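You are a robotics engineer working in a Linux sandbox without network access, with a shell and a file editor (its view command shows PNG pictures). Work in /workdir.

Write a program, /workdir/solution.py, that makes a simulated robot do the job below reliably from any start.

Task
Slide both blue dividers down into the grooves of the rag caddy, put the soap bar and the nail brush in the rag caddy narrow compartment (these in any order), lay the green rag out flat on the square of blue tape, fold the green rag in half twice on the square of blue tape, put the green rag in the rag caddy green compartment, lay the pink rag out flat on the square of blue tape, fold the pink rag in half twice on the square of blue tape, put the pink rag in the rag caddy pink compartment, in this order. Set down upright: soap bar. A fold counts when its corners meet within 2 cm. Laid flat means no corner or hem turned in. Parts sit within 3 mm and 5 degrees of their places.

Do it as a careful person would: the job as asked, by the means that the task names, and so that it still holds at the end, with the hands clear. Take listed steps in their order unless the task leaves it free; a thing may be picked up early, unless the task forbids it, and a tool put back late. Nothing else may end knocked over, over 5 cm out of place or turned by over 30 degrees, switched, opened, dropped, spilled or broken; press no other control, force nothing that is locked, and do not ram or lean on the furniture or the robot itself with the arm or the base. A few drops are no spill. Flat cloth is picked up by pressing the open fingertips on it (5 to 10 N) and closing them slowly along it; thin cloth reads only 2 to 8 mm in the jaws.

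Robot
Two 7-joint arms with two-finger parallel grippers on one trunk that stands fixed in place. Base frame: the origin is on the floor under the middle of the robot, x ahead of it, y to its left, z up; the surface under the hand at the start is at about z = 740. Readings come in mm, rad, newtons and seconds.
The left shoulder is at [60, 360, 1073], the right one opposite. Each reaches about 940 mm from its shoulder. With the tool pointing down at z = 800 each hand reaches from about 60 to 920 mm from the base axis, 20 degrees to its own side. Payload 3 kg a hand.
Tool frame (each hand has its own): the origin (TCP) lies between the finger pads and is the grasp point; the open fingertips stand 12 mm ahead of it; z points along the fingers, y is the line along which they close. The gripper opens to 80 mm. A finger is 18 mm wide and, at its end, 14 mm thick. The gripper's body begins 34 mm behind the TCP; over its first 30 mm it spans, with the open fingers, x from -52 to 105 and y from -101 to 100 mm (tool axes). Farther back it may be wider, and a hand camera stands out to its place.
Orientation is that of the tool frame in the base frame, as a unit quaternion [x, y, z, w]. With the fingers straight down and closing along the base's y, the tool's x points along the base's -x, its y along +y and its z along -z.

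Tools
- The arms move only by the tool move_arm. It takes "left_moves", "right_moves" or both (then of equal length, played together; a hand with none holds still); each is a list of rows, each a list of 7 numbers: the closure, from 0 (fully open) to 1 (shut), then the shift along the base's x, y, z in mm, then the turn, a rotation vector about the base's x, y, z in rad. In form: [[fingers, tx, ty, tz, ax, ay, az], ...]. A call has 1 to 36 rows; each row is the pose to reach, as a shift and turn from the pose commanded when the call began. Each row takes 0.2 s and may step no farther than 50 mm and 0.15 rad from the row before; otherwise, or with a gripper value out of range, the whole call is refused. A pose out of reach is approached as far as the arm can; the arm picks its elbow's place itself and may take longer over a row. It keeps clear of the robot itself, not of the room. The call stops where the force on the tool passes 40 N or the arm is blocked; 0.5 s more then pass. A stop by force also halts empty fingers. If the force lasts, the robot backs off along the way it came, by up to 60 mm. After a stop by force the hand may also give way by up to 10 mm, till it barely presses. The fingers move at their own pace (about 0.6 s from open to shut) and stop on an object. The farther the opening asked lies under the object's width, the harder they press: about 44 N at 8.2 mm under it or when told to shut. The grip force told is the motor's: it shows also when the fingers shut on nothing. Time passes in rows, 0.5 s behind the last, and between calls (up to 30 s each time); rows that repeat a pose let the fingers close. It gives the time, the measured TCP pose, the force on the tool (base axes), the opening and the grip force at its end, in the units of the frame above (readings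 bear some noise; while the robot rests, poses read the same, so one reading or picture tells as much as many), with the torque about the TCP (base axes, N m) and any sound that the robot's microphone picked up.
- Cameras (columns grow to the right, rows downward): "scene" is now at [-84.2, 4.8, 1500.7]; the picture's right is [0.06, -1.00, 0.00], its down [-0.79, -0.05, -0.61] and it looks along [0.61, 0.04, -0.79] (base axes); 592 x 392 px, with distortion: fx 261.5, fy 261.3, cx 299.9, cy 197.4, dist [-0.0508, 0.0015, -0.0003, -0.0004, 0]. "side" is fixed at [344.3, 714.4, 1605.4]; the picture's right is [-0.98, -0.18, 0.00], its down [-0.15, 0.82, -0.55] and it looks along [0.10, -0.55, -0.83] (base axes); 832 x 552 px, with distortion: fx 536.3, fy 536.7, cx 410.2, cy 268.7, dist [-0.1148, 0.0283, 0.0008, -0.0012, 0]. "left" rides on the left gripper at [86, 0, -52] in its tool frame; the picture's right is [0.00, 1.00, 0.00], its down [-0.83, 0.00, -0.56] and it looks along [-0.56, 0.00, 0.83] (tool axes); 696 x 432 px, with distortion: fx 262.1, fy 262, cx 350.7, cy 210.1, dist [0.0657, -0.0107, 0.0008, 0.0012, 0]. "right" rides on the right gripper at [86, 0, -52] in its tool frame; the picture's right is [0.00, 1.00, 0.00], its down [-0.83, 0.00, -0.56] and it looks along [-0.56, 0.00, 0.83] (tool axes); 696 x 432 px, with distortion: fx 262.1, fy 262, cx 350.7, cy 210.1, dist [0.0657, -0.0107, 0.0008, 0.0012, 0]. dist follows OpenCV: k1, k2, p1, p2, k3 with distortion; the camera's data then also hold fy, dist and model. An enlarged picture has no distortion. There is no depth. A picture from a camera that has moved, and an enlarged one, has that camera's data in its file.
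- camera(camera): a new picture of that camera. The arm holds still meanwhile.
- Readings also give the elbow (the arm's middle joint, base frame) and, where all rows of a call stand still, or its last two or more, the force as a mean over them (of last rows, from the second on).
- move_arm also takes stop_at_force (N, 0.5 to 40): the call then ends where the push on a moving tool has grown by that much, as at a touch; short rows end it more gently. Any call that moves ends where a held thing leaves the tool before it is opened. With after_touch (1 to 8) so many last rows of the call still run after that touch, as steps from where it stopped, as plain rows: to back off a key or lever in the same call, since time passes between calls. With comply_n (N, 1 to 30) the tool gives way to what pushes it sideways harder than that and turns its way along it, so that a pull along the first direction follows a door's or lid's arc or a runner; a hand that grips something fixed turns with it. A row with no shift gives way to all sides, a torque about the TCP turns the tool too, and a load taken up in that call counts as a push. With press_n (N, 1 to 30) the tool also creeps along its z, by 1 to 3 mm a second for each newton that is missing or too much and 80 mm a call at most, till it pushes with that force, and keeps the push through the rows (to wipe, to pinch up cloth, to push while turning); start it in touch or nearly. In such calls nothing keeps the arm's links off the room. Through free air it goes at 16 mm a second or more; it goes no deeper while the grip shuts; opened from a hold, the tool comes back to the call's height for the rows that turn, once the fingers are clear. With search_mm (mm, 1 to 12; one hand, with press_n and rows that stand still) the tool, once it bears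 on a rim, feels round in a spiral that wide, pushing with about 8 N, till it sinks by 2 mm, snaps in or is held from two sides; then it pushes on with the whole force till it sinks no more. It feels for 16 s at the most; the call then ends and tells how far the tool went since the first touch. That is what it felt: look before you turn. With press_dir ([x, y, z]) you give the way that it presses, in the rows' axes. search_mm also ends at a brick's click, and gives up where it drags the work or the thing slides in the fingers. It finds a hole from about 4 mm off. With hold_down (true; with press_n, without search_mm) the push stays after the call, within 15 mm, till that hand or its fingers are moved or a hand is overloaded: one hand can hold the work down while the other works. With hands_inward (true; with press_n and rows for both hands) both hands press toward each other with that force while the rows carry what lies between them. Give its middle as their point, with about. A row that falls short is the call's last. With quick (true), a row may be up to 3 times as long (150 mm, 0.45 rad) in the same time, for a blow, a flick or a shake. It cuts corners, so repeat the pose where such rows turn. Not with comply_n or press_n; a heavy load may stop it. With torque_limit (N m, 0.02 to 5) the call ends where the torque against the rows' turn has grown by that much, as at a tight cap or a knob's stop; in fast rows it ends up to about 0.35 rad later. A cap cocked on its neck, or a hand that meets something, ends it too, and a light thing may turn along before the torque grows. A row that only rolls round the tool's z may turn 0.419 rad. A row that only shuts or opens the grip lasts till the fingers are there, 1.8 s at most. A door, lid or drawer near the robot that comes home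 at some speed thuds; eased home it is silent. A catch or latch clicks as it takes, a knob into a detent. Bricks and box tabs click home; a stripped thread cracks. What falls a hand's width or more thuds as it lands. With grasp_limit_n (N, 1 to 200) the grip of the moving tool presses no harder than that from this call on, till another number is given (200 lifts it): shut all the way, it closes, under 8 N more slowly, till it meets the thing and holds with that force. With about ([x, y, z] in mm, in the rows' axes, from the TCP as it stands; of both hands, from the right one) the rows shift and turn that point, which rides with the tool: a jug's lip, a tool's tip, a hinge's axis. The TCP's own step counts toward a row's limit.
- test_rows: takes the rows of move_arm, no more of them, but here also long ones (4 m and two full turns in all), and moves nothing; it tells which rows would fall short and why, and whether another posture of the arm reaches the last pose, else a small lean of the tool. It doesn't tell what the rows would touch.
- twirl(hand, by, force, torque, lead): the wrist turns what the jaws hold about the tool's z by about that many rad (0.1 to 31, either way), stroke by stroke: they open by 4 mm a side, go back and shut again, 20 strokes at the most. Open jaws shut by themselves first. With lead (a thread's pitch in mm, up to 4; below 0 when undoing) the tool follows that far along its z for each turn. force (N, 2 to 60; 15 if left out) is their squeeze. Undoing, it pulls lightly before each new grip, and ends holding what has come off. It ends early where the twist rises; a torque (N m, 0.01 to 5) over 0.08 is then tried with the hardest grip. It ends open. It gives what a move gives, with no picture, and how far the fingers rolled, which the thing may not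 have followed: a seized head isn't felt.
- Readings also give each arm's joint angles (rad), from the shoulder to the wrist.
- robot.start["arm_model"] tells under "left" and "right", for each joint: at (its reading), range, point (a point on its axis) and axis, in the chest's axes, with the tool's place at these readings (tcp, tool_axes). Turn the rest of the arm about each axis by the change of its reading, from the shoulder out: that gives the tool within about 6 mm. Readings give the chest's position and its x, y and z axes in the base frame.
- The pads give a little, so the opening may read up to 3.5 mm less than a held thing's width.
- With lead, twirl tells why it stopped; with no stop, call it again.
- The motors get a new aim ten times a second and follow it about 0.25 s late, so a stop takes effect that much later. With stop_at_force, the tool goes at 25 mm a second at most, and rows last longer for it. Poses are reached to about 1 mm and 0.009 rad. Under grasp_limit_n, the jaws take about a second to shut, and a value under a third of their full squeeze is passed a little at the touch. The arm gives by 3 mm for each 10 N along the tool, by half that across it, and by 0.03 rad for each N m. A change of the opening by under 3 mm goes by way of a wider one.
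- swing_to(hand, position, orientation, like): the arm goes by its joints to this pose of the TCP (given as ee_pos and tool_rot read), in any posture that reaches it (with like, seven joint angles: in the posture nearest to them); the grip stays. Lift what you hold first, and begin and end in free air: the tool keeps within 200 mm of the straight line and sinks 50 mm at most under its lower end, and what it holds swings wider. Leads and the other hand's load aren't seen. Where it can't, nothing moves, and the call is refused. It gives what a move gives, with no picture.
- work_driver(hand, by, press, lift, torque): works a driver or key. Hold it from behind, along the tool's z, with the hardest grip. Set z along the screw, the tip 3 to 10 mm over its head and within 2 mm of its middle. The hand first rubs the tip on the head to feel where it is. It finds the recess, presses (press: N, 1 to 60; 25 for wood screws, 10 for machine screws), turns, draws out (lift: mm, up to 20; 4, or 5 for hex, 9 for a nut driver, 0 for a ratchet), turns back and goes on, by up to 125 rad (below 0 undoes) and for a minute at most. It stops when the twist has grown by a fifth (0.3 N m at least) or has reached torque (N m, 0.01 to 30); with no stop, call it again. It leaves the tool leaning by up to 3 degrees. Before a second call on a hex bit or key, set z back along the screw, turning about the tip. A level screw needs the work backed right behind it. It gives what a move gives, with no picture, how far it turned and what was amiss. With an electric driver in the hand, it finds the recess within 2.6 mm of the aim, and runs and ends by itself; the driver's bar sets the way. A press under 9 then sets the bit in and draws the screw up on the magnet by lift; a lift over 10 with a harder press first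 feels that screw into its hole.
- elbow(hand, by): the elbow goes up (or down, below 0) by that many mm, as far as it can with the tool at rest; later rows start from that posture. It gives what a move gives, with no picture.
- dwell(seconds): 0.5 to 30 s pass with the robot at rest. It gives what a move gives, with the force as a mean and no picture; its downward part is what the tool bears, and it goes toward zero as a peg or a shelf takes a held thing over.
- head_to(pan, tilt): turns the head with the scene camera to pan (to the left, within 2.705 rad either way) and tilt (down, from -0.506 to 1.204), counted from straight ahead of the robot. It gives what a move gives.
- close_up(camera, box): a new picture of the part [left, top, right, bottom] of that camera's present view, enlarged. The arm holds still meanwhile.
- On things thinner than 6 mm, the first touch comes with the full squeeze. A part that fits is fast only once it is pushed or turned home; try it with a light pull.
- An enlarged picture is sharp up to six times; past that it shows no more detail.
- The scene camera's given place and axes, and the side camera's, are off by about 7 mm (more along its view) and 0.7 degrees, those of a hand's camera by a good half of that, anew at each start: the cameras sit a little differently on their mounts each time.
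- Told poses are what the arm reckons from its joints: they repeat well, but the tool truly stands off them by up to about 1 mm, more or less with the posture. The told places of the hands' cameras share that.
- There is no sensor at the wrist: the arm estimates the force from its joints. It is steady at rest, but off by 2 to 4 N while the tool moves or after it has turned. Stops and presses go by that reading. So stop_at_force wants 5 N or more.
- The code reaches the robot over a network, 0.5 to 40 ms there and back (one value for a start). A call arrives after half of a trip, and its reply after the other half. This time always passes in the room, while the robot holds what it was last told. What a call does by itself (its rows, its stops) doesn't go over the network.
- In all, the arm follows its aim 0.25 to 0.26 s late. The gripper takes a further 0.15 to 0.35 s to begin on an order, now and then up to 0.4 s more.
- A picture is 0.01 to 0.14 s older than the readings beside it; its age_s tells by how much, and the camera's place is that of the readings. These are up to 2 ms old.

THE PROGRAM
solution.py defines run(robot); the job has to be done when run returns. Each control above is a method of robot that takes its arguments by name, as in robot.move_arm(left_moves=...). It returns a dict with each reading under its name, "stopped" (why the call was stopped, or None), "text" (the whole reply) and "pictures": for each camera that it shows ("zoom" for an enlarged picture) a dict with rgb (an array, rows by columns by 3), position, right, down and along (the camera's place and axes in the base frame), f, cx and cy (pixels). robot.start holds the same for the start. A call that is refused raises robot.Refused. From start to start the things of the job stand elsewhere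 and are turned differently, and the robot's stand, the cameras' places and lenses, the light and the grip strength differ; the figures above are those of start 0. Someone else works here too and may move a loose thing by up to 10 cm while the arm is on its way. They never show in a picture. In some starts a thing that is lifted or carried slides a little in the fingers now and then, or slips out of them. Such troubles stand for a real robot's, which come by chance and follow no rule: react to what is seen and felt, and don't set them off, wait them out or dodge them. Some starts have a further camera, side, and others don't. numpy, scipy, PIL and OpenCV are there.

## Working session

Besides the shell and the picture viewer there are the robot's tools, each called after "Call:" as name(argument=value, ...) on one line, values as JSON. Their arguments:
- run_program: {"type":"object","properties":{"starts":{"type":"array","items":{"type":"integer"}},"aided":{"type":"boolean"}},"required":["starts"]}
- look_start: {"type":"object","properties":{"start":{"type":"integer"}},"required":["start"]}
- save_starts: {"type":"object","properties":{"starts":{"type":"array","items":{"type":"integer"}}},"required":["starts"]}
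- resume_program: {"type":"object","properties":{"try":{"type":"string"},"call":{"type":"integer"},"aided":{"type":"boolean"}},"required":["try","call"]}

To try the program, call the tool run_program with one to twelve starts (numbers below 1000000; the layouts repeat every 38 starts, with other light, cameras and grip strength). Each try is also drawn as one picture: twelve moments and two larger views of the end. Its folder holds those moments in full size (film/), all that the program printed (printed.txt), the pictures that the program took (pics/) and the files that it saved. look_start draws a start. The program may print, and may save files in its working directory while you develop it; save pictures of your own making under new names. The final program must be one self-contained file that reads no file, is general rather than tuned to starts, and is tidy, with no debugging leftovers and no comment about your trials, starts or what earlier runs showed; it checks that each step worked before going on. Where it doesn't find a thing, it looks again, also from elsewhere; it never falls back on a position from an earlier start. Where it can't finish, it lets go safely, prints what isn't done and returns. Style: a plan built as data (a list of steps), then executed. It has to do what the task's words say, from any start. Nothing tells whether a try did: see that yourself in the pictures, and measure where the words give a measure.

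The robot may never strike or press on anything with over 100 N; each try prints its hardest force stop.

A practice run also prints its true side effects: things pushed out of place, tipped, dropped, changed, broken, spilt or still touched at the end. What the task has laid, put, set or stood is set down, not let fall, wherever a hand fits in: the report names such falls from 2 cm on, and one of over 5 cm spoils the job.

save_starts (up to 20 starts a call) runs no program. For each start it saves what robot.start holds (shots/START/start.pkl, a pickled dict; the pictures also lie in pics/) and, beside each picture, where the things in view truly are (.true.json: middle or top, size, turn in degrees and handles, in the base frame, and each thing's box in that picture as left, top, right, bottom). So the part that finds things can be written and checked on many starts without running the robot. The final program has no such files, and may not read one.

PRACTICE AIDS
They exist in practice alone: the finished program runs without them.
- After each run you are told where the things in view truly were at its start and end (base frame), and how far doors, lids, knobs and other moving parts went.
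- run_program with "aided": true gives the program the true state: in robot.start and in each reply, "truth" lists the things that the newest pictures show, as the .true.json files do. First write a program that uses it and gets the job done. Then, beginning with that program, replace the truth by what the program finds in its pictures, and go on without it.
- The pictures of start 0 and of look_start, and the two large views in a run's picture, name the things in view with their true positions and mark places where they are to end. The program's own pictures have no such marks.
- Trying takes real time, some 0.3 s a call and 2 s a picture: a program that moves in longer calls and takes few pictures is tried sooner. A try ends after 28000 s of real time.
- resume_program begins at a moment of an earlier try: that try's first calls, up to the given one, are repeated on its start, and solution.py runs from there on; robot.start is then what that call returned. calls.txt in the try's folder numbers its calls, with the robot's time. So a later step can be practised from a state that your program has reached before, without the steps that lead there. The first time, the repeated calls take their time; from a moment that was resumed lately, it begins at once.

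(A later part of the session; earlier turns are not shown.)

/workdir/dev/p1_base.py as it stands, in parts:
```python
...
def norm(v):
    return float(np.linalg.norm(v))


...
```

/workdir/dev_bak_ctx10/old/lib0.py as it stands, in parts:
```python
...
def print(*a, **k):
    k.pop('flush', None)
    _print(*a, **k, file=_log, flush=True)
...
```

Call:
run_program(starts=[20,21,22,23,24,25,26,27,28,29,30,31])

```text
start 20: the program ran to its end; ended at 1930 s after 992 calls; force stops 0; side effects: none; picture: runs/118_start20/film.png
truly, at the start (base frame, mm): rag caddy middle [688.0, 184.0, 760.0], turned -79.0 degrees; divider middle [794.0, -229.0, 769.0], turned 90.0 degrees; divider middle [750.0, -230.0, 769.0], turned 90.0 degrees; soap bar middle [771.0, -97.0, 764.0], turned -180.0 degrees; rag caddy narrow compartment top [859.0, 216.0, 746.0], turned -79.0 degrees; nail brush middle [770.0, -33.0, 764.0], turned -180.0 degrees; green rag middle [388.0, -319.0, 756.0], its own corners [[339.0, -401.0, 741.0], [371.0, -334.0, 741.0], [382.0, -194.0, 741.0], [361.0, -390.0, 763.0]], 27% lying open; square of blue tape top [490.0, -40.0, 740.0], turned -90.0 degrees; rag caddy green compartment top [581.0, 164.0, 746.0], turned -79.0 degrees; pink rag middle [616.0, -414.0, 757.0], its own corners [[625.0, -438.0, 741.0], [644.0, -334.0, 742.0], [611.0, -309.0, 751.0], [540.0, -527.0, 741.0]], 34% lying open; rag caddy pink compartment top [751.0, 196.0, 746.0], turned -79.0 degrees; divider board middle [771.0, -165.0, 750.0], turned 90.0 degrees
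truly, at the end (base frame, mm): rag caddy middle [687.0, 184.0, 760.0], turned -80.0 degrees; divider middle [664.0, 180.0, 769.0], turned 100.0 degrees; divider middle [835.0, 209.0, 769.0], turned 100.0 degrees; soap bar middle [862.0, 190.0, 764.0], turned -79.0 degrees; rag caddy narrow compartment top [857.0, 213.0, 746.0], turned -80.0 degrees; nail brush middle [847.0, 262.0, 764.0], turned -80.0 degrees; green rag middle [568.0, 145.0, 751.0], its own corners [[642.0, 97.0, 749.0], [641.0, 93.0, 747.0], [647.0, 108.0, 749.0], [636.0, 93.0, 750.0]], 26% lying open; square of blue tape top [490.0, -40.0, 740.0], turned -90.0 degrees; rag caddy green compartment top [579.0, 165.0, 746.0], turned -80.0 degrees; pink rag middle [719.0, 132.0, 761.0], its own corners [[806.0, 176.0, 752.0], [744.0, 91.0, 741.0], [642.0, 76.0, 742.0], [791.0, 132.0, 747.0]], 27% lying open; rag caddy pink compartment top [750.0, 195.0, 746.0], turned -80.0 degrees
Stopped at 'lay the pink rag out flat': the rag caddy could not be slid where it is needed.
Not done: lay the pink rag out flat; fold the pink rag in half; fold the pink rag in half again; put the pink rag in its compartment.

start 21: the program ran to its end; ended at 1176 s after 578 calls; force stops 3, the hardest at 40 N; side effects: none; picture: runs/118_start21/film.png
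truly, at the start (base frame, mm): rag caddy middle [397.0, 334.0, 760.0], turned -158.0 degrees; divider middle [703.0, -226.0, 769.0], turned 71.0 degrees; divider middle [662.0, -212.0, 769.0], turned 71.0 degrees; soap bar middle [726.0, -93.0, 764.0], turned 161.0 degrees; rag caddy narrow compartment top [461.0, 173.0, 746.0], turned -158.0 degrees; nail brush middle [748.0, -33.0, 764.0], turned 161.0 degrees; green rag middle [296.0, -388.0, 761.0], its own corners [[218.0, -445.0, 741.0], [273.0, -388.0, 741.0], [328.0, -281.0, 741.0], [251.0, -415.0, 781.0]], 22% lying open; square of blue tape top [390.0, -40.0, 740.0], turned -90.0 degrees; rag caddy green compartment top [356.0, 435.0, 746.0], turned -158.0 degrees; pink rag middle [481.0, -419.0, 758.0], its own corners [[522.0, -471.0, 741.0], [513.0, -348.0, 755.0], [480.0, -310.0, 741.0], [366.0, -461.0, 741.0]], 37% lying open; rag caddy pink compartment top [420.0, 274.0, 746.0], turned -158.0 degrees; divider board middle [704.0, -158.0, 750.0], turned 71.0 degrees
truly, at the end (base frame, mm): rag caddy middle [396.0, 332.0, 760.0], turned -159.0 degrees; divider middle [388.0, 353.0, 769.0], turned -159.0 degrees; divider middle [450.0, 192.0, 769.0], turned -159.0 degrees; soap bar middle [428.0, 158.0, 764.0], turned -159.0 degrees; rag caddy narrow compartment top [458.0, 170.0, 746.0], turned -159.0 degrees; nail brush middle [506.0, 187.0, 764.0], turned -159.0 degrees; green rag middle [333.0, 420.0, 755.0], its own corners [[355.0, 500.0, 749.0], [381.0, 489.0, 747.0], [380.0, 496.0, 747.0], [380.0, 492.0, 753.0]], 23% lying open; square of blue tape top [390.0, -40.0, 740.0], turned -90.0 degrees; rag caddy green compartment top [357.0, 434.0, 746.0], turned -159.0 degrees; pink rag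 middle [395.0, 260.0, 753.0], its own corners [[427.0, 341.0, 748.0], [423.0, 339.0, 747.0], [419.0, 346.0, 753.0], [421.0, 346.0, 751.0]], 24% lying open; rag caddy pink compartment top [419.0, 272.0, 746.0], turned -159.0 degrees

start 22: the program ran to its end; ended at 911 s after 457 calls; force stops 0; side effects: none; picture: runs/118_start22/film.png
truly, at the start (base frame, mm): rag caddy middle [604.0, 313.0, 760.0], turned -90.0 degrees; divider middle [876.0, 131.0, 769.0], turned -160.0 degrees; divider middle [891.0, 90.0, 769.0], turned -160.0 degrees; soap bar middle [759.0, 65.0, 764.0], turned -70.0 degrees; rag caddy narrow compartment top [777.0, 312.0, 746.0], turned -90.0 degrees; nail brush middle [699.0, 43.0, 764.0], turned -70.0 degrees; green rag middle [399.0, -304.0, 756.0], its own corners [[314.0, -361.0, 741.0], [384.0, -287.0, 741.0], [467.0, -186.0, 741.0], [344.0, -363.0, 758.0]], 28% lying open; square of blue tape top [490.0, -40.0, 740.0], turned -90.0 degrees; rag caddy green compartment top [495.0, 313.0, 746.0], turned -90.0 degrees; pink rag middle [677.0, -319.0, 759.0], its own corners [[719.0, -340.0, 743.0], [686.0, -237.0, 742.0], [695.0, -262.0, 770.0], [640.0, -450.0, 741.0]], 30% lying open; rag caddy pink compartment top [668.0, 313.0, 746.0], turned -90.0 degrees
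truly, at the end (base frame, mm): rag caddy middle [603.0, 316.0, 760.0], turned -90.0 degrees; divider middle [581.0, 315.0, 769.0], turned 90.0 degrees; divider middle [754.0, 316.0, 769.0], turned 90.0 degrees; soap bar middle [779.0, 283.0, 764.0], turned -90.0 degrees; rag caddy narrow compartment top [776.0, 315.0, 746.0], turned -90.0 degrees; nail brush middle [778.0, 366.0, 764.0], turned -91.0 degrees; green rag middle [490.0, 338.0, 755.0], its own corners [[551.0, 281.0, 747.0], [547.0, 280.0, 762.0], [543.0, 264.0, 754.0], [550.0, 281.0, 749.0]], 23% lying open; square of blue tape top [490.0, -40.0, 740.0], turned -90.0 degrees; rag caddy green compartment top [494.0, 316.0, 746.0], turned -90.0 degrees; pink rag middle [664.0, 339.0, 753.0], its own corners [[731.0, 279.0, 750.0], [731.0, 282.0, 753.0], [733.0, 284.0, 751.0], [719.0, 275.0, 748.0]], 25% lying open; rag caddy pink compartment top [667.0, 316.0, 746.0], turned -90.0 degrees
Stopped at 'slide the board and the caddy back': the divider board could not be slid where it is needed.
Not done: slide the board and the caddy back.

start 23: the program ran to its end; ended at 889 s after 458 calls; force stops 2, the hardest at 40 N; side effects: none; picture: runs/118_start23/film.png
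truly, at the start (base frame, mm): rag caddy middle [629.0, 344.0, 760.0], turned 87.0 degrees; divider middle [811.0, 103.0, 769.0], turned -153.0 degrees; divider middle [831.0, 64.0, 769.0], turned -153.0 degrees; soap bar middle [703.0, 22.0, 764.0], turned -63.0 degrees; rag caddy narrow compartment top [456.0, 352.0, 746.0], turned 87.0 degrees; nail brush middle [646.0, -8.0, 764.0], turned -63.0 degrees; green rag middle [498.0, -388.0, 760.0], its own corners [[439.0, -465.0, 741.0], [482.0, -402.0, 741.0], [526.0, -262.0, 741.0], [487.0, -444.0, 751.0]], 26% lying open; square of blue tape top [590.0, -40.0, 740.0], turned -90.0 degrees; rag caddy green compartment top [738.0, 338.0, 746.0], turned 87.0 degrees; pink rag middle [708.0, -332.0, 758.0], its own corners [[746.0, -378.0, 741.0], [763.0, -246.0, 745.0], [739.0, -275.0, 748.0], [628.0, -406.0, 741.0]], 33% lying open; rag caddy pink compartment top [564.0, 347.0, 746.0], turned 87.0 degrees; divider board middle [763.0, 53.0, 750.0], turned -153.0 degrees
truly, at the end (base frame, mm): rag caddy middle [628.0, 346.0, 760.0], turned 87.0 degrees; divider middle [650.0, 345.0, 769.0], turned 87.0 degrees; divider middle [478.0, 354.0, 769.0], turned 87.0 degrees; soap bar middle [456.0, 388.0, 764.0], turned -93.0 degrees; rag caddy narrow compartment top [455.0, 355.0, 746.0], turned 87.0 degrees; nail brush middle [452.0, 306.0, 764.0], turned -93.0 degrees; green rag middle [735.0, 365.0, 753.0], its own corners [[799.0, 294.0, 747.0], [796.0, 305.0, 750.0], [787.0, 297.0, 752.0], [793.0, 309.0, 755.0]], 25% lying open; square of blue tape top [590.0, -40.0, 740.0], turned -90.0 degrees; rag caddy green compartment top [737.0, 341.0, 746.0], turned 87.0 degrees; pink rag middle [562.0, 375.0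, 754.0], its own corners [[621.0, 308.0, 747.0], [621.0, 311.0, 750.0], [623.0, 311.0, 753.0], [619.0, 323.0, 761.0]], 24% lying open; rag caddy pink compartment top [564.0, 350.0, 746.0], turned 87.0 degrees

start 24: the program ran to its end; ended at 1466 s after 717 calls; force stops 0; side effects: none; picture: runs/118_start24/film.png
truly, at the start (base frame, mm): rag caddy middle [415.0, 202.0, 760.0], turned -9.0 degrees; divider middle [708.0, 33.0, 769.0], turned 3.0 degrees; divider middle [705.0, 77.0, 769.0], turned 3.0 degrees; soap bar middle [839.0, 63.0, 764.0], turned 93.0 degrees; rag caddy narrow compartment top [442.0, 373.0, 746.0], turned -9.0 degrees; nail brush middle [903.0, 67.0, 764.0], turned 93.0 degrees; green rag middle [365.0, -425.0, 759.0], its own corners [[292.0, -478.0, 741.0], [351.0, -423.0, 741.0], [402.0, -311.0, 741.0], [340.0, -467.0, 761.0]], 25% lying open; square of blue tape top [440.0, -90.0, 740.0], turned -90.0 degrees; rag caddy green compartment top [398.0, 94.0, 746.0], turned -9.0 degrees; pink rag middle [612.0, -398.0, 755.0], its own corners [[633.0, -426.0, 741.0], [660.0, -323.0, 741.0], [647.0, -346.0, 750.0], [544.0, -447.0, 741.0]], 36% lying open; rag caddy pink compartment top [425.0, 266.0, 746.0], turned -9.0 degrees; divider board middle [771.0, 59.0, 750.0], turned 3.0 degrees
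truly, at the end (base frame, mm): rag caddy middle [414.0, 203.0, 760.0], turned -9.0 degrees; divider middle [411.0, 182.0, 769.0], turned -9.0 degrees; divider middle [437.0, 353.0, 769.0], turned -9.0 degrees; soap bar middle [473.0, 370.0, 764.0], turned 171.0 degrees; rag caddy narrow compartment top [440.0, 375.0, 746.0], turned -9.0 degrees; nail brush middle [390.0, 384.0, 764.0], turned 170.0 degrees; green rag middle [382.0, 94.0, 753.0], its own corners [[439.0, 161.0, 751.0], [442.0, 151.0, 754.0], [458.0, 144.0, 747.0], [439.0, 159.0, 749.0]], 24% lying open; square of blue tape top [440.0, -90.0, 740.0], turned -90.0 degrees; rag caddy green compartment top [398.0, 95.0, 746.0], turned -9.0 degrees; pink rag middle [398.0, 265.0, 754.0], its own corners [[467.0, 323.0, 749.0], [469.0, 287.0, 749.0], [469.0, 322.0, 747.0], [464.0, 319.0, 751.0]], 24% lying open; rag caddy pink compartment top [423.0, 267.0, 746.0], turned -9.0 degrees

start 25: the program ran to its end; ended at 1096 s after 562 calls; force stops 0; side effects: none; picture: runs/118_start25/film.png
truly, at the start (base frame, mm): rag caddy middle [605.0, 391.0, 760.0], turned 154.0 degrees; divider middle [757.0, 54.0, 769.0], turned -116.0 degrees; divider middle [796.0, 34.0, 769.0], turned -116.0 degrees; soap bar middle [718.0, -75.0, 764.0], turned -26.0 degrees; rag caddy narrow compartment top [528.0, 236.0, 746.0], turned 154.0 degrees; nail brush middle [690.0, -133.0, 764.0], turned -26.0 degrees; green rag middle [501.0, -337.0, 758.0], its own corners [[441.0, -425.0, 741.0], [482.0, -348.0, 741.0], [523.0, -212.0, 741.0], [474.0, -392.0, 757.0]], 28% lying open; square of blue tape top [590.0, -40.0, 740.0], turned -90.0 degrees; rag caddy green compartment top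 [654.0, 489.0, 746.0], turned 154.0 degrees; pink rag middle [682.0, -404.0, 760.0], its own corners [[695.0, -439.0, 741.0], [747.0, -322.0, 742.0], [720.0, -343.0, 743.0], [612.0, -471.0, 741.0]], 28% lying open; rag caddy pink compartment top [577.0, 334.0, 746.0], turned 154.0 degrees; divider board middle [748.0, -14.0, 750.0], turned -116.0 degrees
truly, at the end (base frame, mm): rag caddy middle [605.0, 391.0, 760.0], turned 154.0 degrees; divider middle [615.0, 411.0, 769.0], turned -26.0 degrees; divider middle [538.0, 256.0, 769.0], turned -26.0 degrees; soap bar middle [498.0, 249.0, 764.0], turned -26.0 degrees; rag caddy narrow compartment top [528.0, 236.0, 746.0], turned 154.0 degrees; nail brush middle [574.0, 213.0, 764.0], turned -27.0 degrees; green rag middle [640.0, 493.0, 752.0], its own corners [[729.0, 526.0, 747.0], [725.0, 512.0, 749.0], [728.0, 510.0, 752.0], [718.0, 519.0, 755.0]], 26% lying open; square of blue tape top [590.0, -40.0, 740.0], turned -90.0 degrees; rag caddy green compartment top [654.0, 489.0, 746.0], turned 154.0 degrees; pink rag middle [553.0, 341.0, 752.0], its own corners [[636.0, 371.0, 750.0], [636.0, 368.0, 747.0], [638.0, 359.0, 751.0], [637.0, 361.0, 750.0]], 24% lying open; rag caddy pink compartment top [577.0, 333.0, 746.0], turned 154.0 degrees

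start 26: the program ran to its end; ended at 1132 s after 569 calls; force stops 7, the hardest at 40 N; side effects: none; picture: runs/118_start26/film.png
truly, at the start (base frame, mm): rag caddy middle [408.0, 257.0, 760.0], turned -97.0 degrees; divider middle [719.0, 33.0, 769.0], turned -82.0 degrees; divider middle [763.0, 40.0, 769.0], turned -82.0 degrees; soap bar middle [760.0, -95.0, 764.0], turned 8.0 degrees; rag caddy narrow compartment top [580.0, 235.0, 746.0], turned -97.0 degrees; nail brush middle [770.0, -159.0, 764.0], turned 8.0 degrees; green rag middle [319.0, -488.0, 756.0], its own corners [[280.0, -583.0, 741.0], [308.0, -496.0, 741.0], [299.0, -372.0, 741.0], [296.0, -550.0, 743.0]], 25% lying open; square of blue tape top [390.0, -140.0, 740.0], turned -90.0 degrees; rag caddy green compartment top [300.0, 271.0, 746.0], turned -97.0 degrees; pink rag middle [507.0, -489.0, 756.0], its own corners [[519.0, -519.0, 741.0], [542.0, -404.0, 746.0], [529.0, -383.0, 744.0], [393.0, -576.0, 741.0]], 37% lying open; rag caddy pink compartment top [472.0, 249.0, 746.0], turned -97.0 degrees; divider board middle [750.0, -28.0, 750.0], turned -82.0 degrees
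truly, at the end (base frame, mm): rag caddy middle [410.0, 257.0, 760.0], turned -96.0 degrees; divider middle [388.0, 259.0, 769.0], turned -96.0 degrees; divider middle [560.0, 240.0, 769.0], turned -96.0 degrees; soap bar middle [579.0, 206.0, 764.0], turned 84.0 degrees; rag caddy narrow compartment top [582.0, 238.0, 746.0], turned -96.0 degrees; nail brush middle [589.0, 288.0, 764.0], turned 83.0 degrees; green rag middle [300.0, 295.0, 753.0], its own corners [[359.0, 230.0, 756.0], [357.0, 229.0, 753.0], [359.0, 228.0, 747.0], [355.0, 234.0, 762.0]], 24% lying open; square of blue tape top [390.0, -140.0, 740.0], turned -90.0 degrees; rag caddy green compartment top [301.0, 269.0, 746.0], turned -96.0 degrees; pink rag middle [474.0, 262.0, 752.0], its own corners [[522.0, 187.0, 751.0], [528.0, 200.0, 757.0], [533.0, 190.0, 747.0], [532.0, 195.0, 750.0]], 25% lying open; rag caddy pink compartment top [474.0, 250.0, 746.0], turned -96.0 degrees

start 27: the program ran to its end; ended at 1133 s after 552 calls; force stops 0; side effects: none; picture: runs/118_start27/film.png
truly, at the start (base frame, mm): rag caddy middle [507.0, 300.0, 760.0], turned -84.0 degrees; divider middle [542.0, -84.0, 769.0], turned 20.0 degrees; divider middle [526.0, -42.0, 769.0], turned 20.0 degrees; soap bar middle [659.0, -17.0, 764.0], turned 110.0 degrees; rag caddy narrow compartment top [680.0, 319.0, 746.0], turned -84.0 degrees; nail brush middle [719.0, 5.0, 764.0], turned 110.0 degrees; green rag middle [429.0, -395.0, 759.0], its own corners [[363.0, -456.0, 741.0], [407.0, -406.0, 741.0], [452.0, -287.0, 741.0], [392.0, -464.0, 753.0]], 24% lying open; square of blue tape top [490.0, -40.0, 740.0], turned -90.0 degrees; rag caddy green compartment top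 [399.0, 288.0, 746.0], turned -84.0 degrees; pink rag middle [633.0, -365.0, 760.0], its own corners [[637.0, -407.0, 741.0], [693.0, -300.0, 744.0], [680.0, -277.0, 741.0], [551.0, -421.0, 741.0]], 31% lying open; rag caddy pink compartment top [571.0, 307.0, 746.0], turned -84.0 degrees; divider board middle [595.0, -41.0, 750.0], turned 20.0 degrees
truly, at the end (base frame, mm): rag caddy middle [508.0, 329.0, 760.0], turned -84.0 degrees; divider middle [487.0, 326.0, 769.0], turned -84.0 degrees; divider middle [659.0, 344.0, 769.0], turned -84.0 degrees; soap bar middle [686.0, 313.0, 764.0], turned 95.0 degrees; rag caddy narrow compartment top [681.0, 346.0, 746.0], turned -84.0 degrees; nail brush middle [678.0, 397.0, 764.0], turned 95.0 degrees; green rag middle [396.0, 340.0, 753.0], its own corners [[471.0, 282.0, 747.0], [466.0, 304.0, 757.0], [467.0, 291.0, 752.0], [467.0, 294.0, 749.0]], 25% lying open; square of blue tape top [490.0, -40.0, 740.0], turned -90.0 degrees; rag caddy green compartment top [400.0, 318.0, 746.0], turned -84.0 degrees; pink rag middle [568.0, 356.0, 751.0], its own corners [[639.0, 305.0, 751.0], [637.0, 301.0, 755.0], [636.0, 300.0, 761.0], [634.0, 298.0, 747.0]], 25% lying open; rag caddy pink compartment top [572.0, 335.0, 746.0], turned -84.0 degrees

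start 28: the program ran to its end; ended at 1025 s after 490 calls; force stops 0; side effects: none; picture: runs/118_start28/film.png
truly, at the start (base frame, mm): rag caddy middle [583.0, 327.0, 760.0], turned -118.0 degrees; divider middle [670.0, -15.0, 769.0], turned -106.0 degrees; divider middle [713.0, -27.0, 769.0], turned -106.0 degrees; soap bar middle [654.0, -149.0, 764.0], turned -16.0 degrees; rag caddy narrow compartment top [736.0, 246.0, 746.0], turned -118.0 degrees; nail brush middle [636.0, -210.0, 764.0], turned -16.0 degrees; green rag middle [417.0, -388.0, 758.0], its own corners [[345.0, -469.0, 741.0], [392.0, -389.0, 741.0], [456.0, -268.0, 741.0], [391.0, -432.0, 778.0]], 28% lying open; square of blue tape top [490.0, -40.0, 740.0], turned -90.0 degrees; rag caddy green compartment top [486.0, 378.0, 746.0], turned -118.0 degrees; pink rag middle [619.0, -360.0, 760.0], its own corners [[671.0, -389.0, 745.0], [653.0, -272.0, 742.0], [625.0, -311.0, 774.0], [597.0, -492.0, 741.0]], 33% lying open; rag caddy pink compartment top [640.0, 297.0, 746.0], turned -118.0 degrees; divider board middle [673.0, -83.0, 750.0], turned -106.0 degrees
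truly, at the end (base frame, mm): rag caddy middle [581.0, 331.0, 760.0], turned -117.0 degrees; divider middle [562.0, 341.0, 769.0], turned 63.0 degrees; divider middle [716.0, 262.0, 769.0], turned 63.0 degrees; soap bar middle [724.0, 222.0, 764.0], turned 63.0 degrees; rag caddy narrow compartment top [736.0, 252.0, 746.0], turned -117.0 degrees; nail brush middle [761.0, 297.0, 764.0], turned 63.0 degrees; green rag middle [489.0, 402.0, 752.0], its own corners [[517.0, 322.0, 747.0], [507.0, 321.0, 748.0], [520.0, 316.0, 748.0], [520.0, 317.0, 752.0]], 26% lying open; square of blue tape top [490.0, -40.0, 740.0], turned -90.0 degrees; rag caddy green compartment top [484.0, 380.0, 746.0], turned -117.0 degrees; pink rag middle [642.0, 311.0, 750.0], its own corners [[690.0, 238.0, 752.0], [669.0, 225.0, 752.0], [670.0, 226.0, 749.0], [670.0, 229.0, 747.0]], 27% lying open; rag caddy pink compartment top [639.0, 301.0, 746.0], turned -117.0 degrees

start 29: the program ran to its end; ended at 1530 s after 776 calls; force stops 0; side effects: none; picture: runs/118_start29/film.png
truly, at the start (base frame, mm): rag caddy middle [622.0, 278.0, 760.0], turned -89.0 degrees; divider middle [673.0, -83.0, 769.0], turned 29.0 degrees; divider middle [651.0, -44.0, 769.0], turned 29.0 degrees; soap bar middle [778.0, 2.0, 764.0], turned 119.0 degrees; rag caddy narrow compartment top [795.0, 281.0, 746.0], turned -89.0 degrees; nail brush middle [833.0, 33.0, 764.0], turned 119.0 degrees; green rag middle [484.0, -296.0, 757.0], its own corners [[430.0, -392.0, 741.0], [466.0, -308.0, 741.0], [518.0, -177.0, 741.0], [425.0, -344.0, 741.0]], 27% lying open; square of blue tape top [590.0, -40.0, 740.0], turned -90.0 degrees; rag caddy green compartment top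 [513.0, 277.0, 746.0], turned -89.0 degrees; pink rag middle [703.0, -383.0, 758.0], its own corners [[737.0, -429.0, 745.0], [750.0, -283.0, 742.0], [742.0, -323.0, 750.0], [631.0, -498.0, 741.0]], 29% lying open; rag caddy pink compartment top [686.0, 279.0, 746.0], turned -89.0 degrees; divider board middle [718.0, -31.0, 750.0], turned 29.0 degrees
truly, at the end (base frame, mm): rag caddy middle [620.0, 308.0, 760.0], turned -89.0 degrees; divider middle [598.0, 308.0, 769.0], turned 91.0 degrees; divider middle [771.0, 310.0, 769.0], turned 90.0 degrees; soap bar middle [795.0, 276.0, 764.0], turned 90.0 degrees; rag caddy narrow compartment top [793.0, 310.0, 746.0], turned -89.0 degrees; nail brush middle [795.0, 361.0, 764.0], turned 90.0 degrees; green rag middle [509.0, 326.0, 752.0], its own corners [[578.0, 274.0, 753.0], [581.0, 271.0, 748.0], [569.0, 270.0, 766.0], [552.0, 282.0, 761.0]], 25% lying open; square of blue tape top [590.0, -40.0, 740.0], turned -90.0 degrees; rag caddy green compartment top [511.0, 307.0, 746.0], turned -89.0 degrees; pink rag middle [682.0, 335.0, 754.0], its own corners [[747.0, 279.0, 749.0], [744.0, 278.0, 751.0], [743.0, 272.0, 753.0], [750.0, 278.0, 747.0]], 24% lying open; rag caddy pink compartment top [684.0, 309.0, 746.0], turned -89.0 degrees

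start 30: the program ran to its end; ended at 1594 s after 802 calls; force stops 5, the hardest at 40 N; side effects: none; picture: runs/118_start30/film.png
truly, at the start (base frame, mm): rag caddy middle [612.0, 286.0, 760.0], turned 110.0 degrees; divider middle [546.0, -1.0, 769.0], turned -142.0 degrees; divider middle [573.0, -36.0, 769.0], turned -142.0 degrees; soap bar middle [454.0, -100.0, 764.0], turned -52.0 degrees; rag caddy narrow compartment top [449.0, 226.0, 746.0], turned 110.0 degrees; nail brush middle [403.0, -139.0, 764.0], turned -52.0 degrees; green rag middle [299.0, -403.0, 756.0], its own corners [[225.0, -478.0, 741.0], [282.0, -407.0, 741.0], [348.0, -286.0, 741.0], [243.0, -450.0, 743.0]], 27% lying open; square of blue tape top [390.0, -40.0, 740.0], turned -90.0 degrees; rag caddy green compartment top [714.0, 324.0, 746.0], turned 110.0 degrees; pink rag middle [549.0, -332.0, 758.0], its own corners [[573.0, -369.0, 741.0], [586.0, -249.0, 745.0], [533.0, -221.0, 743.0], [474.0, -444.0, 741.0]], 36% lying open; rag caddy pink compartment top [551.0, 264.0, 746.0], turned 110.0 degrees; divider board middle [508.0, -58.0, 750.0], turned -142.0 degrees
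truly, at the end (base frame, mm): rag caddy middle [611.0, 287.0, 760.0], turned 110.0 degrees; divider middle [632.0, 295.0, 769.0], turned -70.0 degrees; divider middle [469.0, 237.0, 769.0], turned -70.0 degrees; soap bar middle [437.0, 260.0, 764.0], turned 110.0 degrees; rag caddy narrow compartment top [448.0, 229.0, 746.0], turned 110.0 degrees; nail brush middle [465.0, 182.0, 764.0], turned 109.0 degrees; green rag middle [702.0, 347.0, 753.0], its own corners [[786.0, 331.0, 748.0], [778.0, 315.0, 750.0], [783.0, 318.0, 749.0], [785.0, 315.0, 747.0]], 24% lying open; square of blue tape top [390.0, -40.0, 740.0], turned -90.0 degrees; rag caddy green compartment top [714.0, 323.0, 746.0], turned 110.0 degrees; pink rag middle [536.0, 277.0, 751.0], its own corners [[620.0, 243.0, 753.0], [615.0, 239.0, 751.0], [612.0, 233.0, 747.0], [618.0, 244.0, 755.0]], 26% lying open; rag caddy pink compartment top [550.0, 265.0, 746.0], turned 110.0 degrees

start 31: the program ran to its end; ended at 1384 s after 676 calls; force stops 2, the hardest at 40 N; side effects: none; picture: runs/118_start31/film.png
truly, at the start (base frame, mm): rag caddy middle [364.0, 226.0, 760.0], turned 161.0 degrees; divider middle [707.0, 58.0, 769.0], turned 32.0 degrees; divider middle [684.0, 96.0, 769.0], turned 32.0 degrees; soap bar middle [809.0, 147.0, 764.0], turned 122.0 degrees; rag caddy narrow compartment top [307.0, 62.0, 746.0], turned 161.0 degrees; nail brush middle [863.0, 181.0, 764.0], turned 122.0 degrees; green rag middle [330.0, -292.0, 759.0], its own corners [[264.0, -376.0, 741.0], [320.0, -302.0, 741.0], [348.0, -175.0, 741.0], [299.0, -264.0, 765.0]], 24% lying open; square of blue tape top [390.0, -40.0, 740.0], turned -90.0 degrees; rag caddy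 green compartment top [400.0, 329.0, 746.0], turned 161.0 degrees; pink rag middle [524.0, -340.0, 762.0], its own corners [[564.0, -363.0, 741.0], [536.0, -257.0, 741.0], [569.0, -277.0, 762.0], [478.0, -463.0, 741.0]], 24% lying open; rag caddy pink compartment top [343.0, 165.0, 746.0], turned 161.0 degrees; divider board middle [751.0, 111.0, 750.0], turned 32.0 degrees
truly, at the end (base frame, mm): rag caddy middle [365.0, 226.0, 760.0], turned 160.0 degrees; divider middle [373.0, 247.0, 769.0], turned -20.0 degrees; divider middle [314.0, 84.0, 769.0], turned -20.0 degrees; soap bar middle [277.0, 74.0, 764.0], turned -20.0 degrees; rag caddy narrow compartment top [306.0, 63.0, 746.0], turned 160.0 degrees; nail brush middle [354.0, 44.0, 764.0], turned -20.0 degrees; green rag middle [376.0, 333.0, 753.0], its own corners [[453.0, 379.0, 749.0], [453.0, 376.0, 747.0], [456.0, 368.0, 754.0], [454.0, 370.0, 752.0]], 24% lying open; square of blue tape top [390.0, -40.0, 740.0], turned -90.0 degrees; rag caddy green compartment top [401.0, 329.0, 746.0], turned 160.0 degrees; pink rag middle [333.0, 165.0, 752.0], its own corners [[417.0, 209.0, 748.0], [407.0, 202.0, 752.0], [414.0, 196.0, 750.0], [413.0, 201.0, 749.0]], 26% lying open; rag caddy pink compartment top [343.0, 165.0, 746.0], turned 160.0 degrees
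```

```bash
cd /workdir; ls runs/118_start20 | head; cat > dev/sp.py <<'E'
import numpy as np, itertools, math
D={20:(-80,[[642,97,749],[641,93,747],[647,108,749],[636,93,750]],None),
21:(-159,[[355,500,749],[381,489,747],[380,496,747],[380,492,753]],[[427,341,748],[423,339,747],[419,346,753],[421,346,751]]),
22:(-90,[[551,281,747],[547,280,762],[543,264,754],[550,281,749]],[[731,279,750],[731,282,753],[733,284,751],[719,275,748]]),
23:(87,[[799,294,747],[796,305,750],[787,297,752],[793,309,755]],[[621,308,747],[621,311,750],[623,311,753],[619,323,761]]),
24:(-9,[[439,161,751],[442,151,754],[458,144,747],[439,159,749]],[[467,323,749],[469,287,749],[469,322,747],[464,319,751]]),
25:(154,[[729,526,747],[725,512,749],[728,510,752],[718,519,755]],[[636,371,750],[636,368,747],[638,359,751],[637,361,750]]),
26:(-96,[[359,230,756],[357,229,753],[359,228,747],[355,234,762]],[[522,187,751],[528,200,757],[533,190,747],[532,195,750]]),
27:(-84,[[471,282,747],[466,304,757],[467,291,752],[467,294,749]],[[639,305,751],[637,301,755],[636,300,761],[634,298,747]]),
28:(-117,[[517,322,747],[507,321,748],[520,316,748],[520,317,752]],[[690,238,752],[669,225,752],[670,226,749],[670,229,747]]),
29:(-89,[[578,274,753],[581,271,748],[569,270,766],[552,282,761]],[[747,279,749],[744,278,751],[743,272,753],[750,278,747]]),
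30:(110,[[786,331,748],[778,315,750],[783,318,749],[785,315,747]],[[620,243,753],[615,239,751],[612,233,747],[618,244,755]]),
31:(160,[[453,379,749],[453,376,747],[456,368,754],[454,370,752]],[[417,209,748],[407,202,752],[414,196,750],[413,201,749]])}
for s,(t,g,p) in D.items():
    o=[]
    for c in (g,p):
        if c is None: o.append('-'); continue
        c=np.array(c,float); o.append('%.1f (xy %.1f)'%(max(np.linalg.norm(a-b) for a,b in itertools.combinations(c,2)),max(np.linalg.norm((a-b)[:2]) for a,b in itertools.combinations(c,2))))
    print(s,o)
E
python3 dev/sp.py; cat dev/p5_slide.py
```

```text
calls.txt
film
film.png
pics
printed.txt
solution.py
20 ['18.6 (xy 18.6)', '-']
21 ['28.3 (xy 28.2)', '10.7 (xy 9.4)']
22 ['20.0 (xy 18.8)', '16.9 (xy 16.6)']
23 ['18.0 (xy 16.2)', '20.6 (xy 15.1)']
24 ['25.8 (xy 25.5)', '36.1 (xy 36.1)']
25 ['16.8 (xy 16.0)', '12.2 (xy 12.2)']
26 ['16.6 (xy 7.2)', '15.5 (xy 14.3)']
27 ['24.7 (xy 22.6)', '14.3 (xy 8.6)']
28 ['14.2 (xy 13.9)', '24.7 (xy 24.7)']
29 ['33.6 (xy 31.0)', '11.0 (xy 9.2)']
30 ['18.0 (xy 17.9)', '14.9 (xy 12.8)']
31 ['12.4 (xy 11.4)', '13.5 (xy 13.3)']


# ---------------------------------------------------------------- what is known of the table


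class Part:
    """A box-shaped part. The jaws close along its own y at the own place grip, from an opening of gap."""

    def __init__(self, name, half, colour, stand, grip, gap):
        self.name, self.half, self.colour, self.stand, self.grip, self.gap = name, half, colour, stand, grip, gap
        self.last_seen = None

    def standing(self, pose, own, yaw=0.0):
        """Its frame when it stands at an own place of the caddy or the board, end for end if that suits the wrist."""
        xy = to_world(pose, vec(*own))
        return frame_of(np.r_[xy, easy_yaw("left", xy, pose[2] + yaw)], TABLE + FLOOR + self.half[2])


class Loose:
    """The caddy or the board, with the parts that stand on it and show above the height lip.

    A handle is (own place, own heading of the hand, height, open gap, width). The load gives each part's own box."""

    def __init__(self, name, half, bare_model, lip, handles):
        self.name, self.half, self.bare_model, self.lip, self.handles = name, half, bare_model, lip, handles
        self.load = {}
        self.pose = None
        self.home = None

    def add(self, part, own, crosswise=False):
        self.load[part] = (part.half[[1, 0, 2]] if crosswise else part.half, at(own, FLOOR + part.half[2]))

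    def remember(self):
        """Notes where it belongs before it is first moved."""
        if self.home is None:
            self.home = self.pose

    def footprint(self, pose=None):
        return to_world(self.pose if pose is None else pose, rectangle(*self.half))

    def spot(self, own):
        return to_world(self.pose, vec(*own))

    def model(self, eye):
        model = [(unhidden(marks, eye, self.load.values()), accept) for marks, accept in self.bare_model(eye)]
        for part, (half, centre) in self.load.items():
            if part.half is not BRUSH:
                others = [box for other, box in self.load.items() if other is not part]
                marks = unhidden(box_marks(half - 0.4, eye, 3.5, centre), eye, others)
                model.append((marks[marks[:, 0, 2] > self.lip], step_from(part.colour)))
        return model


class Job:
    def __init__(self, robot):
        self.rig = Rig(robot)
        self.square = None
        self.caddy = Loose("rag caddy", CADDY_OUTER, caddy_model, RIM + 2,
                           [((x, y), QUARTER, RIM + 1, 26, 7) for y in (20, -110) for x in (-86.5, 86.5)])
        self.board = Loose("divider board", PLATE[:2], board_model, POST_TOP,
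                           [((x, 0), 0.0, POST_TOP + 2, 80, 66) for x in POSTS])
        self.dividers = [Part("divider", DIVIDER, "blue", rack, vec(-16, 0, 10), 26.0) for rack in RACKS]
        self.soap = Part("soap bar", SOAP, "yellow", SOAP_STAND, vec(0, 0, 8), 80.0)
        self.brush = Part("nail brush", BRUSH, "tan", BRUSH_STAND, vec(0, 0, 8), 80.0)
        for part in self.dividers + [self.soap, self.brush]:
            self.board.add(part, part.stand)
        self.rags = {}
        self.outline = None
        self.begun = {}
        self.chance = np.random.default_rng(0)

    def clock(self):
        return self.rig.reading["clock"] - self.rig.robot.start["clock"]

    def bench(self):
        """Opposite corners of the part of the table that is searched and used."""
        return self.square[:2] + (-205, -490), self.square[:2] + (545, 830)

    def station(self):
        """Where on the square a rag is laid: off its middle, away from the right shoulder and the other rag."""
        return self.square[:2] + (np.clip(450 - self.square[0], 0, 22), 14)

    def work_area(self):
        """The part of the table that the rags and the hands sweep while a rag is flattened and folded."""
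        low, high = self.square[:2] + (-200, -190), vec(725, self.square[1] + 245)
        return rectangle(*(high - low) / 2, (low + high) / 2)


def find_square(job):
    """Finds the tape, and learns from it how the cameras sit."""
    rig = job.rig
    for pan in (None, 0.0, 0.3, -0.3):
        if pan is not None:
            rig.park()
            rig.call("head_to", pan=pan, tilt=0.9)
            rig.look("scene")
        score, rough = match_pose(rig.wide["scene"], TAPE_LAYERS, np.radians(np.arange(-44, 46, 2)),
                                  vec(100, -600), vec(1000, 600), 4.0)
        if score < 0.25:
            continue
        views = []
        for ahead, aside, above, yaw in ((-110, 150, 280, 0.3), (0, 170, 260, 1.57), (130, 170, 220, 2.6)):
            rig.move({h: [Aim((max(rough[0] + ahead, 430), rough[1] + SIGN[h] * aside, TABLE + above),
                              yaw=-SIGN[h] * yaw, gap=80)] for h in HANDS}, rest=1)
            views += [rig.look(hand) for hand in HANDS]
        rig.park()
        views.append(rig.overview(rough[:2] - 200, rough[:2] + 200))
        job.square = calibrate(rig, views, tape_model, rough, (34.0, 10.0, 3.0))
        if job.square is not None:
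            rig.wall = job.square[1] - 500
            return
    raise Trouble("the square of tape is not in sight")


def best_fit(thing, view, poses, spans):
    """The best supported fit of a thing, begun at each of the poses and a little beside them."""
    offsets = ((0, 0), (25, 0), (-25, 0), (0, 20), (0, -20), (0, 40), (0, -40))
    starts = [nudged(frame_of(pose), (0, 5), offset) for pose in poses for offset in offsets]
    return max((fit_model([view], thing.model, start, ON_TABLE, spans) for start in starts), key=lambda fit: fit.support)


def survey(job, *things):
    """Finds things anywhere on the table with the scene camera, turning the head if need be."""
    rig = job.rig
    rig.park()
    low, high = job.bench()
    for pan in (None, 0.45, -0.25, 0.06):
        if pan is not None:
            rig.call("head_to", pan=pan, tilt=0.9)
            rig.look("scene")
        wide = rig.overview(low + (60, 100), high - (60, 150))
        lost = []
        for thing in things:
            layers = CADDY_LAYERS
            if thing is job.board:
                layers = FULL_BOARD_LAYERS if job.soap in thing.load else BARE_BOARD_LAYERS
            score, pose = match_pose(wide, layers, np.radians(np.arange(0, 360, 4)), low, high, 5.0, thing.pose,
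                                     job.rags.values())
            close = rig.overview(pose[:2] - 200, pose[:2] + 200)
            fit = best_fit(thing, close, [p for p in (pose, thing.pose) if p is not None], (22, 8, 4))
            dbg_pose(f'survey score {score:.2f} doubt {fit.doubt:.2f}', thing.name, pose_of(fit.frame), pose)  #D
            if score > 0.45:
                thing.pose = pose_of(fit.frame) if fit.doubt < 3 else pose
            else:
                lost.append(thing)
        things = lost
        if not things:
            return
    raise Trouble(f"the {things[0].name} is not in sight")


def recheck(job, thing, view):
    """Takes a thing's pose from a hand's picture. False if it is not about where it was."""
    if thing is job.board:
        fit = best_fit(thing, view, [thing.pose], (14, 5, 2))
    else:
        fit = fit_model([view], thing.model, frame_of(thing.pose), ON_TABLE, (14, 5, 2))
    dbg_pose(f'recheck doubt {fit.doubt:.2f}', thing.name, pose_of(fit.frame))  #D
    if fit.doubt > 2.5:
        return False
    thing.pose = pose_of(fit.frame)
    return True


def inspect(job, thing, hand):
    """Looks down on a thing from across its length. False if it is not about where it was."""
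    xy = within_reach(hand, thing.pose)
    across = thing.pose[2] + (QUARTER if thing is job.board else 0.0)
    yaws = [easy_yaw(hand, xy, across + k * math.pi, 2 * math.pi) for k in (0, 1)]
    yaw = max(yaws, key=lambda a: heading(a) @ (thing.pose[:2] - xy) + 15 * wrist_room(hand, xy, a)
              - 1000 * (wrist_room(hand, xy, a) < 0.3))
    job.rig.travel(hand, within_reach(hand, xy - 15 * heading(yaw)), TABLE + 170, yaw, gap=80)
    return recheck(job, thing, job.rig.look(hand))


def locate(job, thing, hand):
    for _ in range(3):
        if inspect(job, thing, hand):
            return
        survey(job, thing)
    raise Trouble(f"the {thing.name} cannot be made out")


# ---------------------------------------------------------------- sliding the caddy and the board


def poses_between(start, goal, step):
    count = math.ceil((norm(goal[:2] - start[:2]) + 200 * abs(goal[2] - start[2])) / step)
    return np.linspace(start, goal, max(count, 1) + 1)


def obstacles(job, thing):
    other = job.board if thing is job.caddy else job.caddy
    return [other.footprint()] + list(job.rags.values())


def find_hold(job, thing, start, goal, far):
    """A hand, a handle and the hand's first yaw with which the thing slides straight from start to goal."""
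    poses = poses_between(start, goal, 25.0)
    others = obstacles(job, thing)
    for other in others:
        least = min(10.0, *(clearance(thing.footprint(p), other) - 1 for p in (start, goal)))
        if any(clearance(thing.footprint(p), other) < least for p in poses):
            return None
    holds = []
    for hand, (rank, handle) in itertools.product(HANDS, enumerate(thing.handles)):
        own, across, _, gap, _ = handle
        spots = [to_world(p, vec(*own)) for p in poses]
        if not all(reaches(hand, xy, 315, far) for xy in spots):
            continue
        fingers = to_world(vec(*own, across), rectangle(12, gap / 2 + 16))
        if any(clearance(to_world(p, fingers), others[0]) < 0 for p in poses):
            continue
        yaw = easy_yaw(hand, (spots[0] + spots[-1]) / 2, (start[2] + goal[2]) / 2 + across) - (goal[2] - start[2]) / 2
        if all(wrist_room(hand, xy, yaw + p[2] - start[2]) > 0.3 for xy, p in zip(spots, poses)):
            holds.append((max(reach_of(hand, xy) for xy in spots) + 40 * rank, hand, handle, yaw))
    return min(holds, key=lambda hold: hold[0])[1:] if holds else None


def plan_slide(job, thing, near, suits):
    """The first leg of a way, of one or two legs, to the pose nearest to near that suits."""
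    far = 850.0 if thing is job.board and thing.load else STRETCHED
    low, high = job.bench()

    def poses_round(centre, step, turns):
        shifts = np.arange(-420, 421, step)
        offsets = np.array(list(itertools.product(shifts, shifts, turns)))
        cost = np.hypot(offsets[:, 0], offsets[:, 1]) + 160 * np.abs(offsets[:, 2])
        for pose in centre + offsets[np.argsort(cost)]:
            if any(reaches(hand, to_world(pose, vec(*handle[0])), 315, STRETCHED)
                   for hand in HANDS for handle in thing.handles):
                yield pose

    def is_free(pose):
        corners = thing.footprint(pose)
        room = 3.0 if thing.home is not None and norm(pose[:2] - thing.home[:2]) < 35 else 18.0
        return (corners > low).all() and (corners < high).all() and all(
            clearance(corners, other) > room for other in obstacles(job, thing))

    centre = np.r_[near[:2], thing.pose[2] + wrap(near[2] - thing.pose[2])]
    fine = (centre + vec(x, y, 0) for x, y in sorted(itertools.product(range(-28, 29, 7), repeat=2), key=norm))
    poses = itertools.chain(fine, poses_round(centre, 20, np.arange(-6, 7) * 0.26))
    goals = list(itertools.islice((pose for pose in poses if suits(pose) and is_free(pose)), 150))
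    for goal in goals:
        hold = find_hold(job, thing, thing.pose, goal, far)
        if hold:
            return goal, hold
    for via in itertools.islice(filter(is_free, poses_round(thing.pose, 60, np.arange(-2, 3) * 0.5)), 150):
        hold = find_hold(job, thing, thing.pose, via, far)
        if hold and any(find_hold(job, thing, via, goal, STRETCHED) for goal in goals[::12]):
            return via, hold
    return None


def slide(job, thing, goal, hold):
    """Takes the thing by a handle and slides it along the table, unless it has been moved meanwhile."""
    rig = job.rig
    hand, (own, _, level, gap, width), yaw = hold
    planned = thing.pose
    rig.park(OTHER[hand])
    locate(job, thing, hand)
    if norm(thing.footprint() - thing.footprint(planned)) > 40:
        return
    yaw += wrap(thing.pose[2] - planned[2])
    grip = thing.spot(own)
    leaning = lean(hand, grip, yaw) if reach_of(hand, grip) > STRETCHED else {"pitch": 0.0, "roll": 0.0}
    z = TABLE + level + 12 * abs(leaning["roll"])
    above = at(grip, z) - 55 * attitude(yaw, **leaning)[:, 2]
    rig.travel(hand, above, above[2], yaw, **leaning, gap=gap)
    blocked = rig.go(hand, Aim(at(grip, z), pace=12), stop_at_force=12)
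    if not blocked:
        rig.go(hand, Aim(gap=0))
        say(rig, 'slide grip', hand)  #D
    if not blocked and abs(rig.width(hand) - width) < 5 + width / 6:
        start = thing.pose
        thing.remember()
        goal = np.r_[goal[:2], start[2] + wrap(goal[2] - start[2])]
        rig.go(hand, *[Aim(at(to_world(p, vec(*own)), z + 0.3), yaw + p[2] - start[2])
                       for p in poses_between(start, goal, 9.0)[1:]], stop_at_force=25)
        say(rig, 'slid', hand)  #D
        angle = start[2] + rig.state(hand)[3] - yaw
        thing.pose = np.r_[rig.place(hand)[:2] - to_world(vec(0, 0, angle), vec(*own)), angle]
    rig.go(hand, Aim(gap=gap))
    rig.go(hand, Aim(rig.place(hand) - 60 * rig.tool(hand)[:3, 2], pace=25))
    locate(job, thing, hand)


def shift(job, thing, near, suits):
    """Slides a thing till its pose suits; suits takes a pose and the margin to keep."""
    for _ in range(6):
        if suits(thing.pose, 0.0):
            return
        leg = plan_slide(job, thing, near(), lambda pose: suits(pose, 8.0))
        log('plan', thing.name, thing.pose, leg)  #D
        if leg is None:
            break
        slide(job, thing, *leg)
    if not suits(thing.pose, 0.0):
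        raise Trouble(f"the {thing.name} could not be slid where it is needed")


def place_caddy(job):
    """Puts the caddy beside the work area with all its compartments in the left hand's reach."""
    spots = np.array([(x, y) for x in (-55, 55) for y in (MATS["green"], MATS["pink"], NARROW)])

    def suits(pose, margin):
        return clearance(job.caddy.footprint(pose), job.work_area()) >= margin and all(
            reaches("left", xy, NEAREST - 10 + margin, FARTHEST - margin) for xy in to_world(pose, spots))

    shift(job, job.caddy, lambda: job.caddy.pose, suits)


def fetch_board(job):
    """Brings all that stands on the board into the left hand's reach."""
    spots = np.array([part.stand for part in job.board.load]).reshape(-1, 2)

    def suits(pose, margin):
        return clearance(job.board.footprint(pose), job.caddy.footprint()) >= 22 + margin and all(
            reaches("left", xy, NEAREST + margin, FARTHEST - margin) for xy in to_world(pose, spots))

    shift(job, job.board, lambda: job.board.pose, suits)


def clear_board(job):
    """Slides the empty board out of the work area, as near to where it belongs as may be."""
    board = job.board
    shift(job, board, lambda: board.pose if board.home is None else board.home,
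          lambda pose, margin: clearance(board.footprint(pose), job.work_area()) >= margin)


def put_back(job):
    """Returns the board and the caddy to where they stood."""
    moved = [thing for thing in (job.board, job.caddy) if thing.home is not None]
    survey(job, job.board, job.caddy)
    for attempt, thing in enumerate(moved + moved):
        def suits(pose, margin):
            return norm(pose[:2] - thing.home[:2]) <= 38 - margin and abs(wrap(pose[2] - thing.home[2])) < 0.3

        try:
            shift(job, thing, lambda: thing.home, suits)
        except Trouble:
            if attempt >= len(moved):
                raise
```

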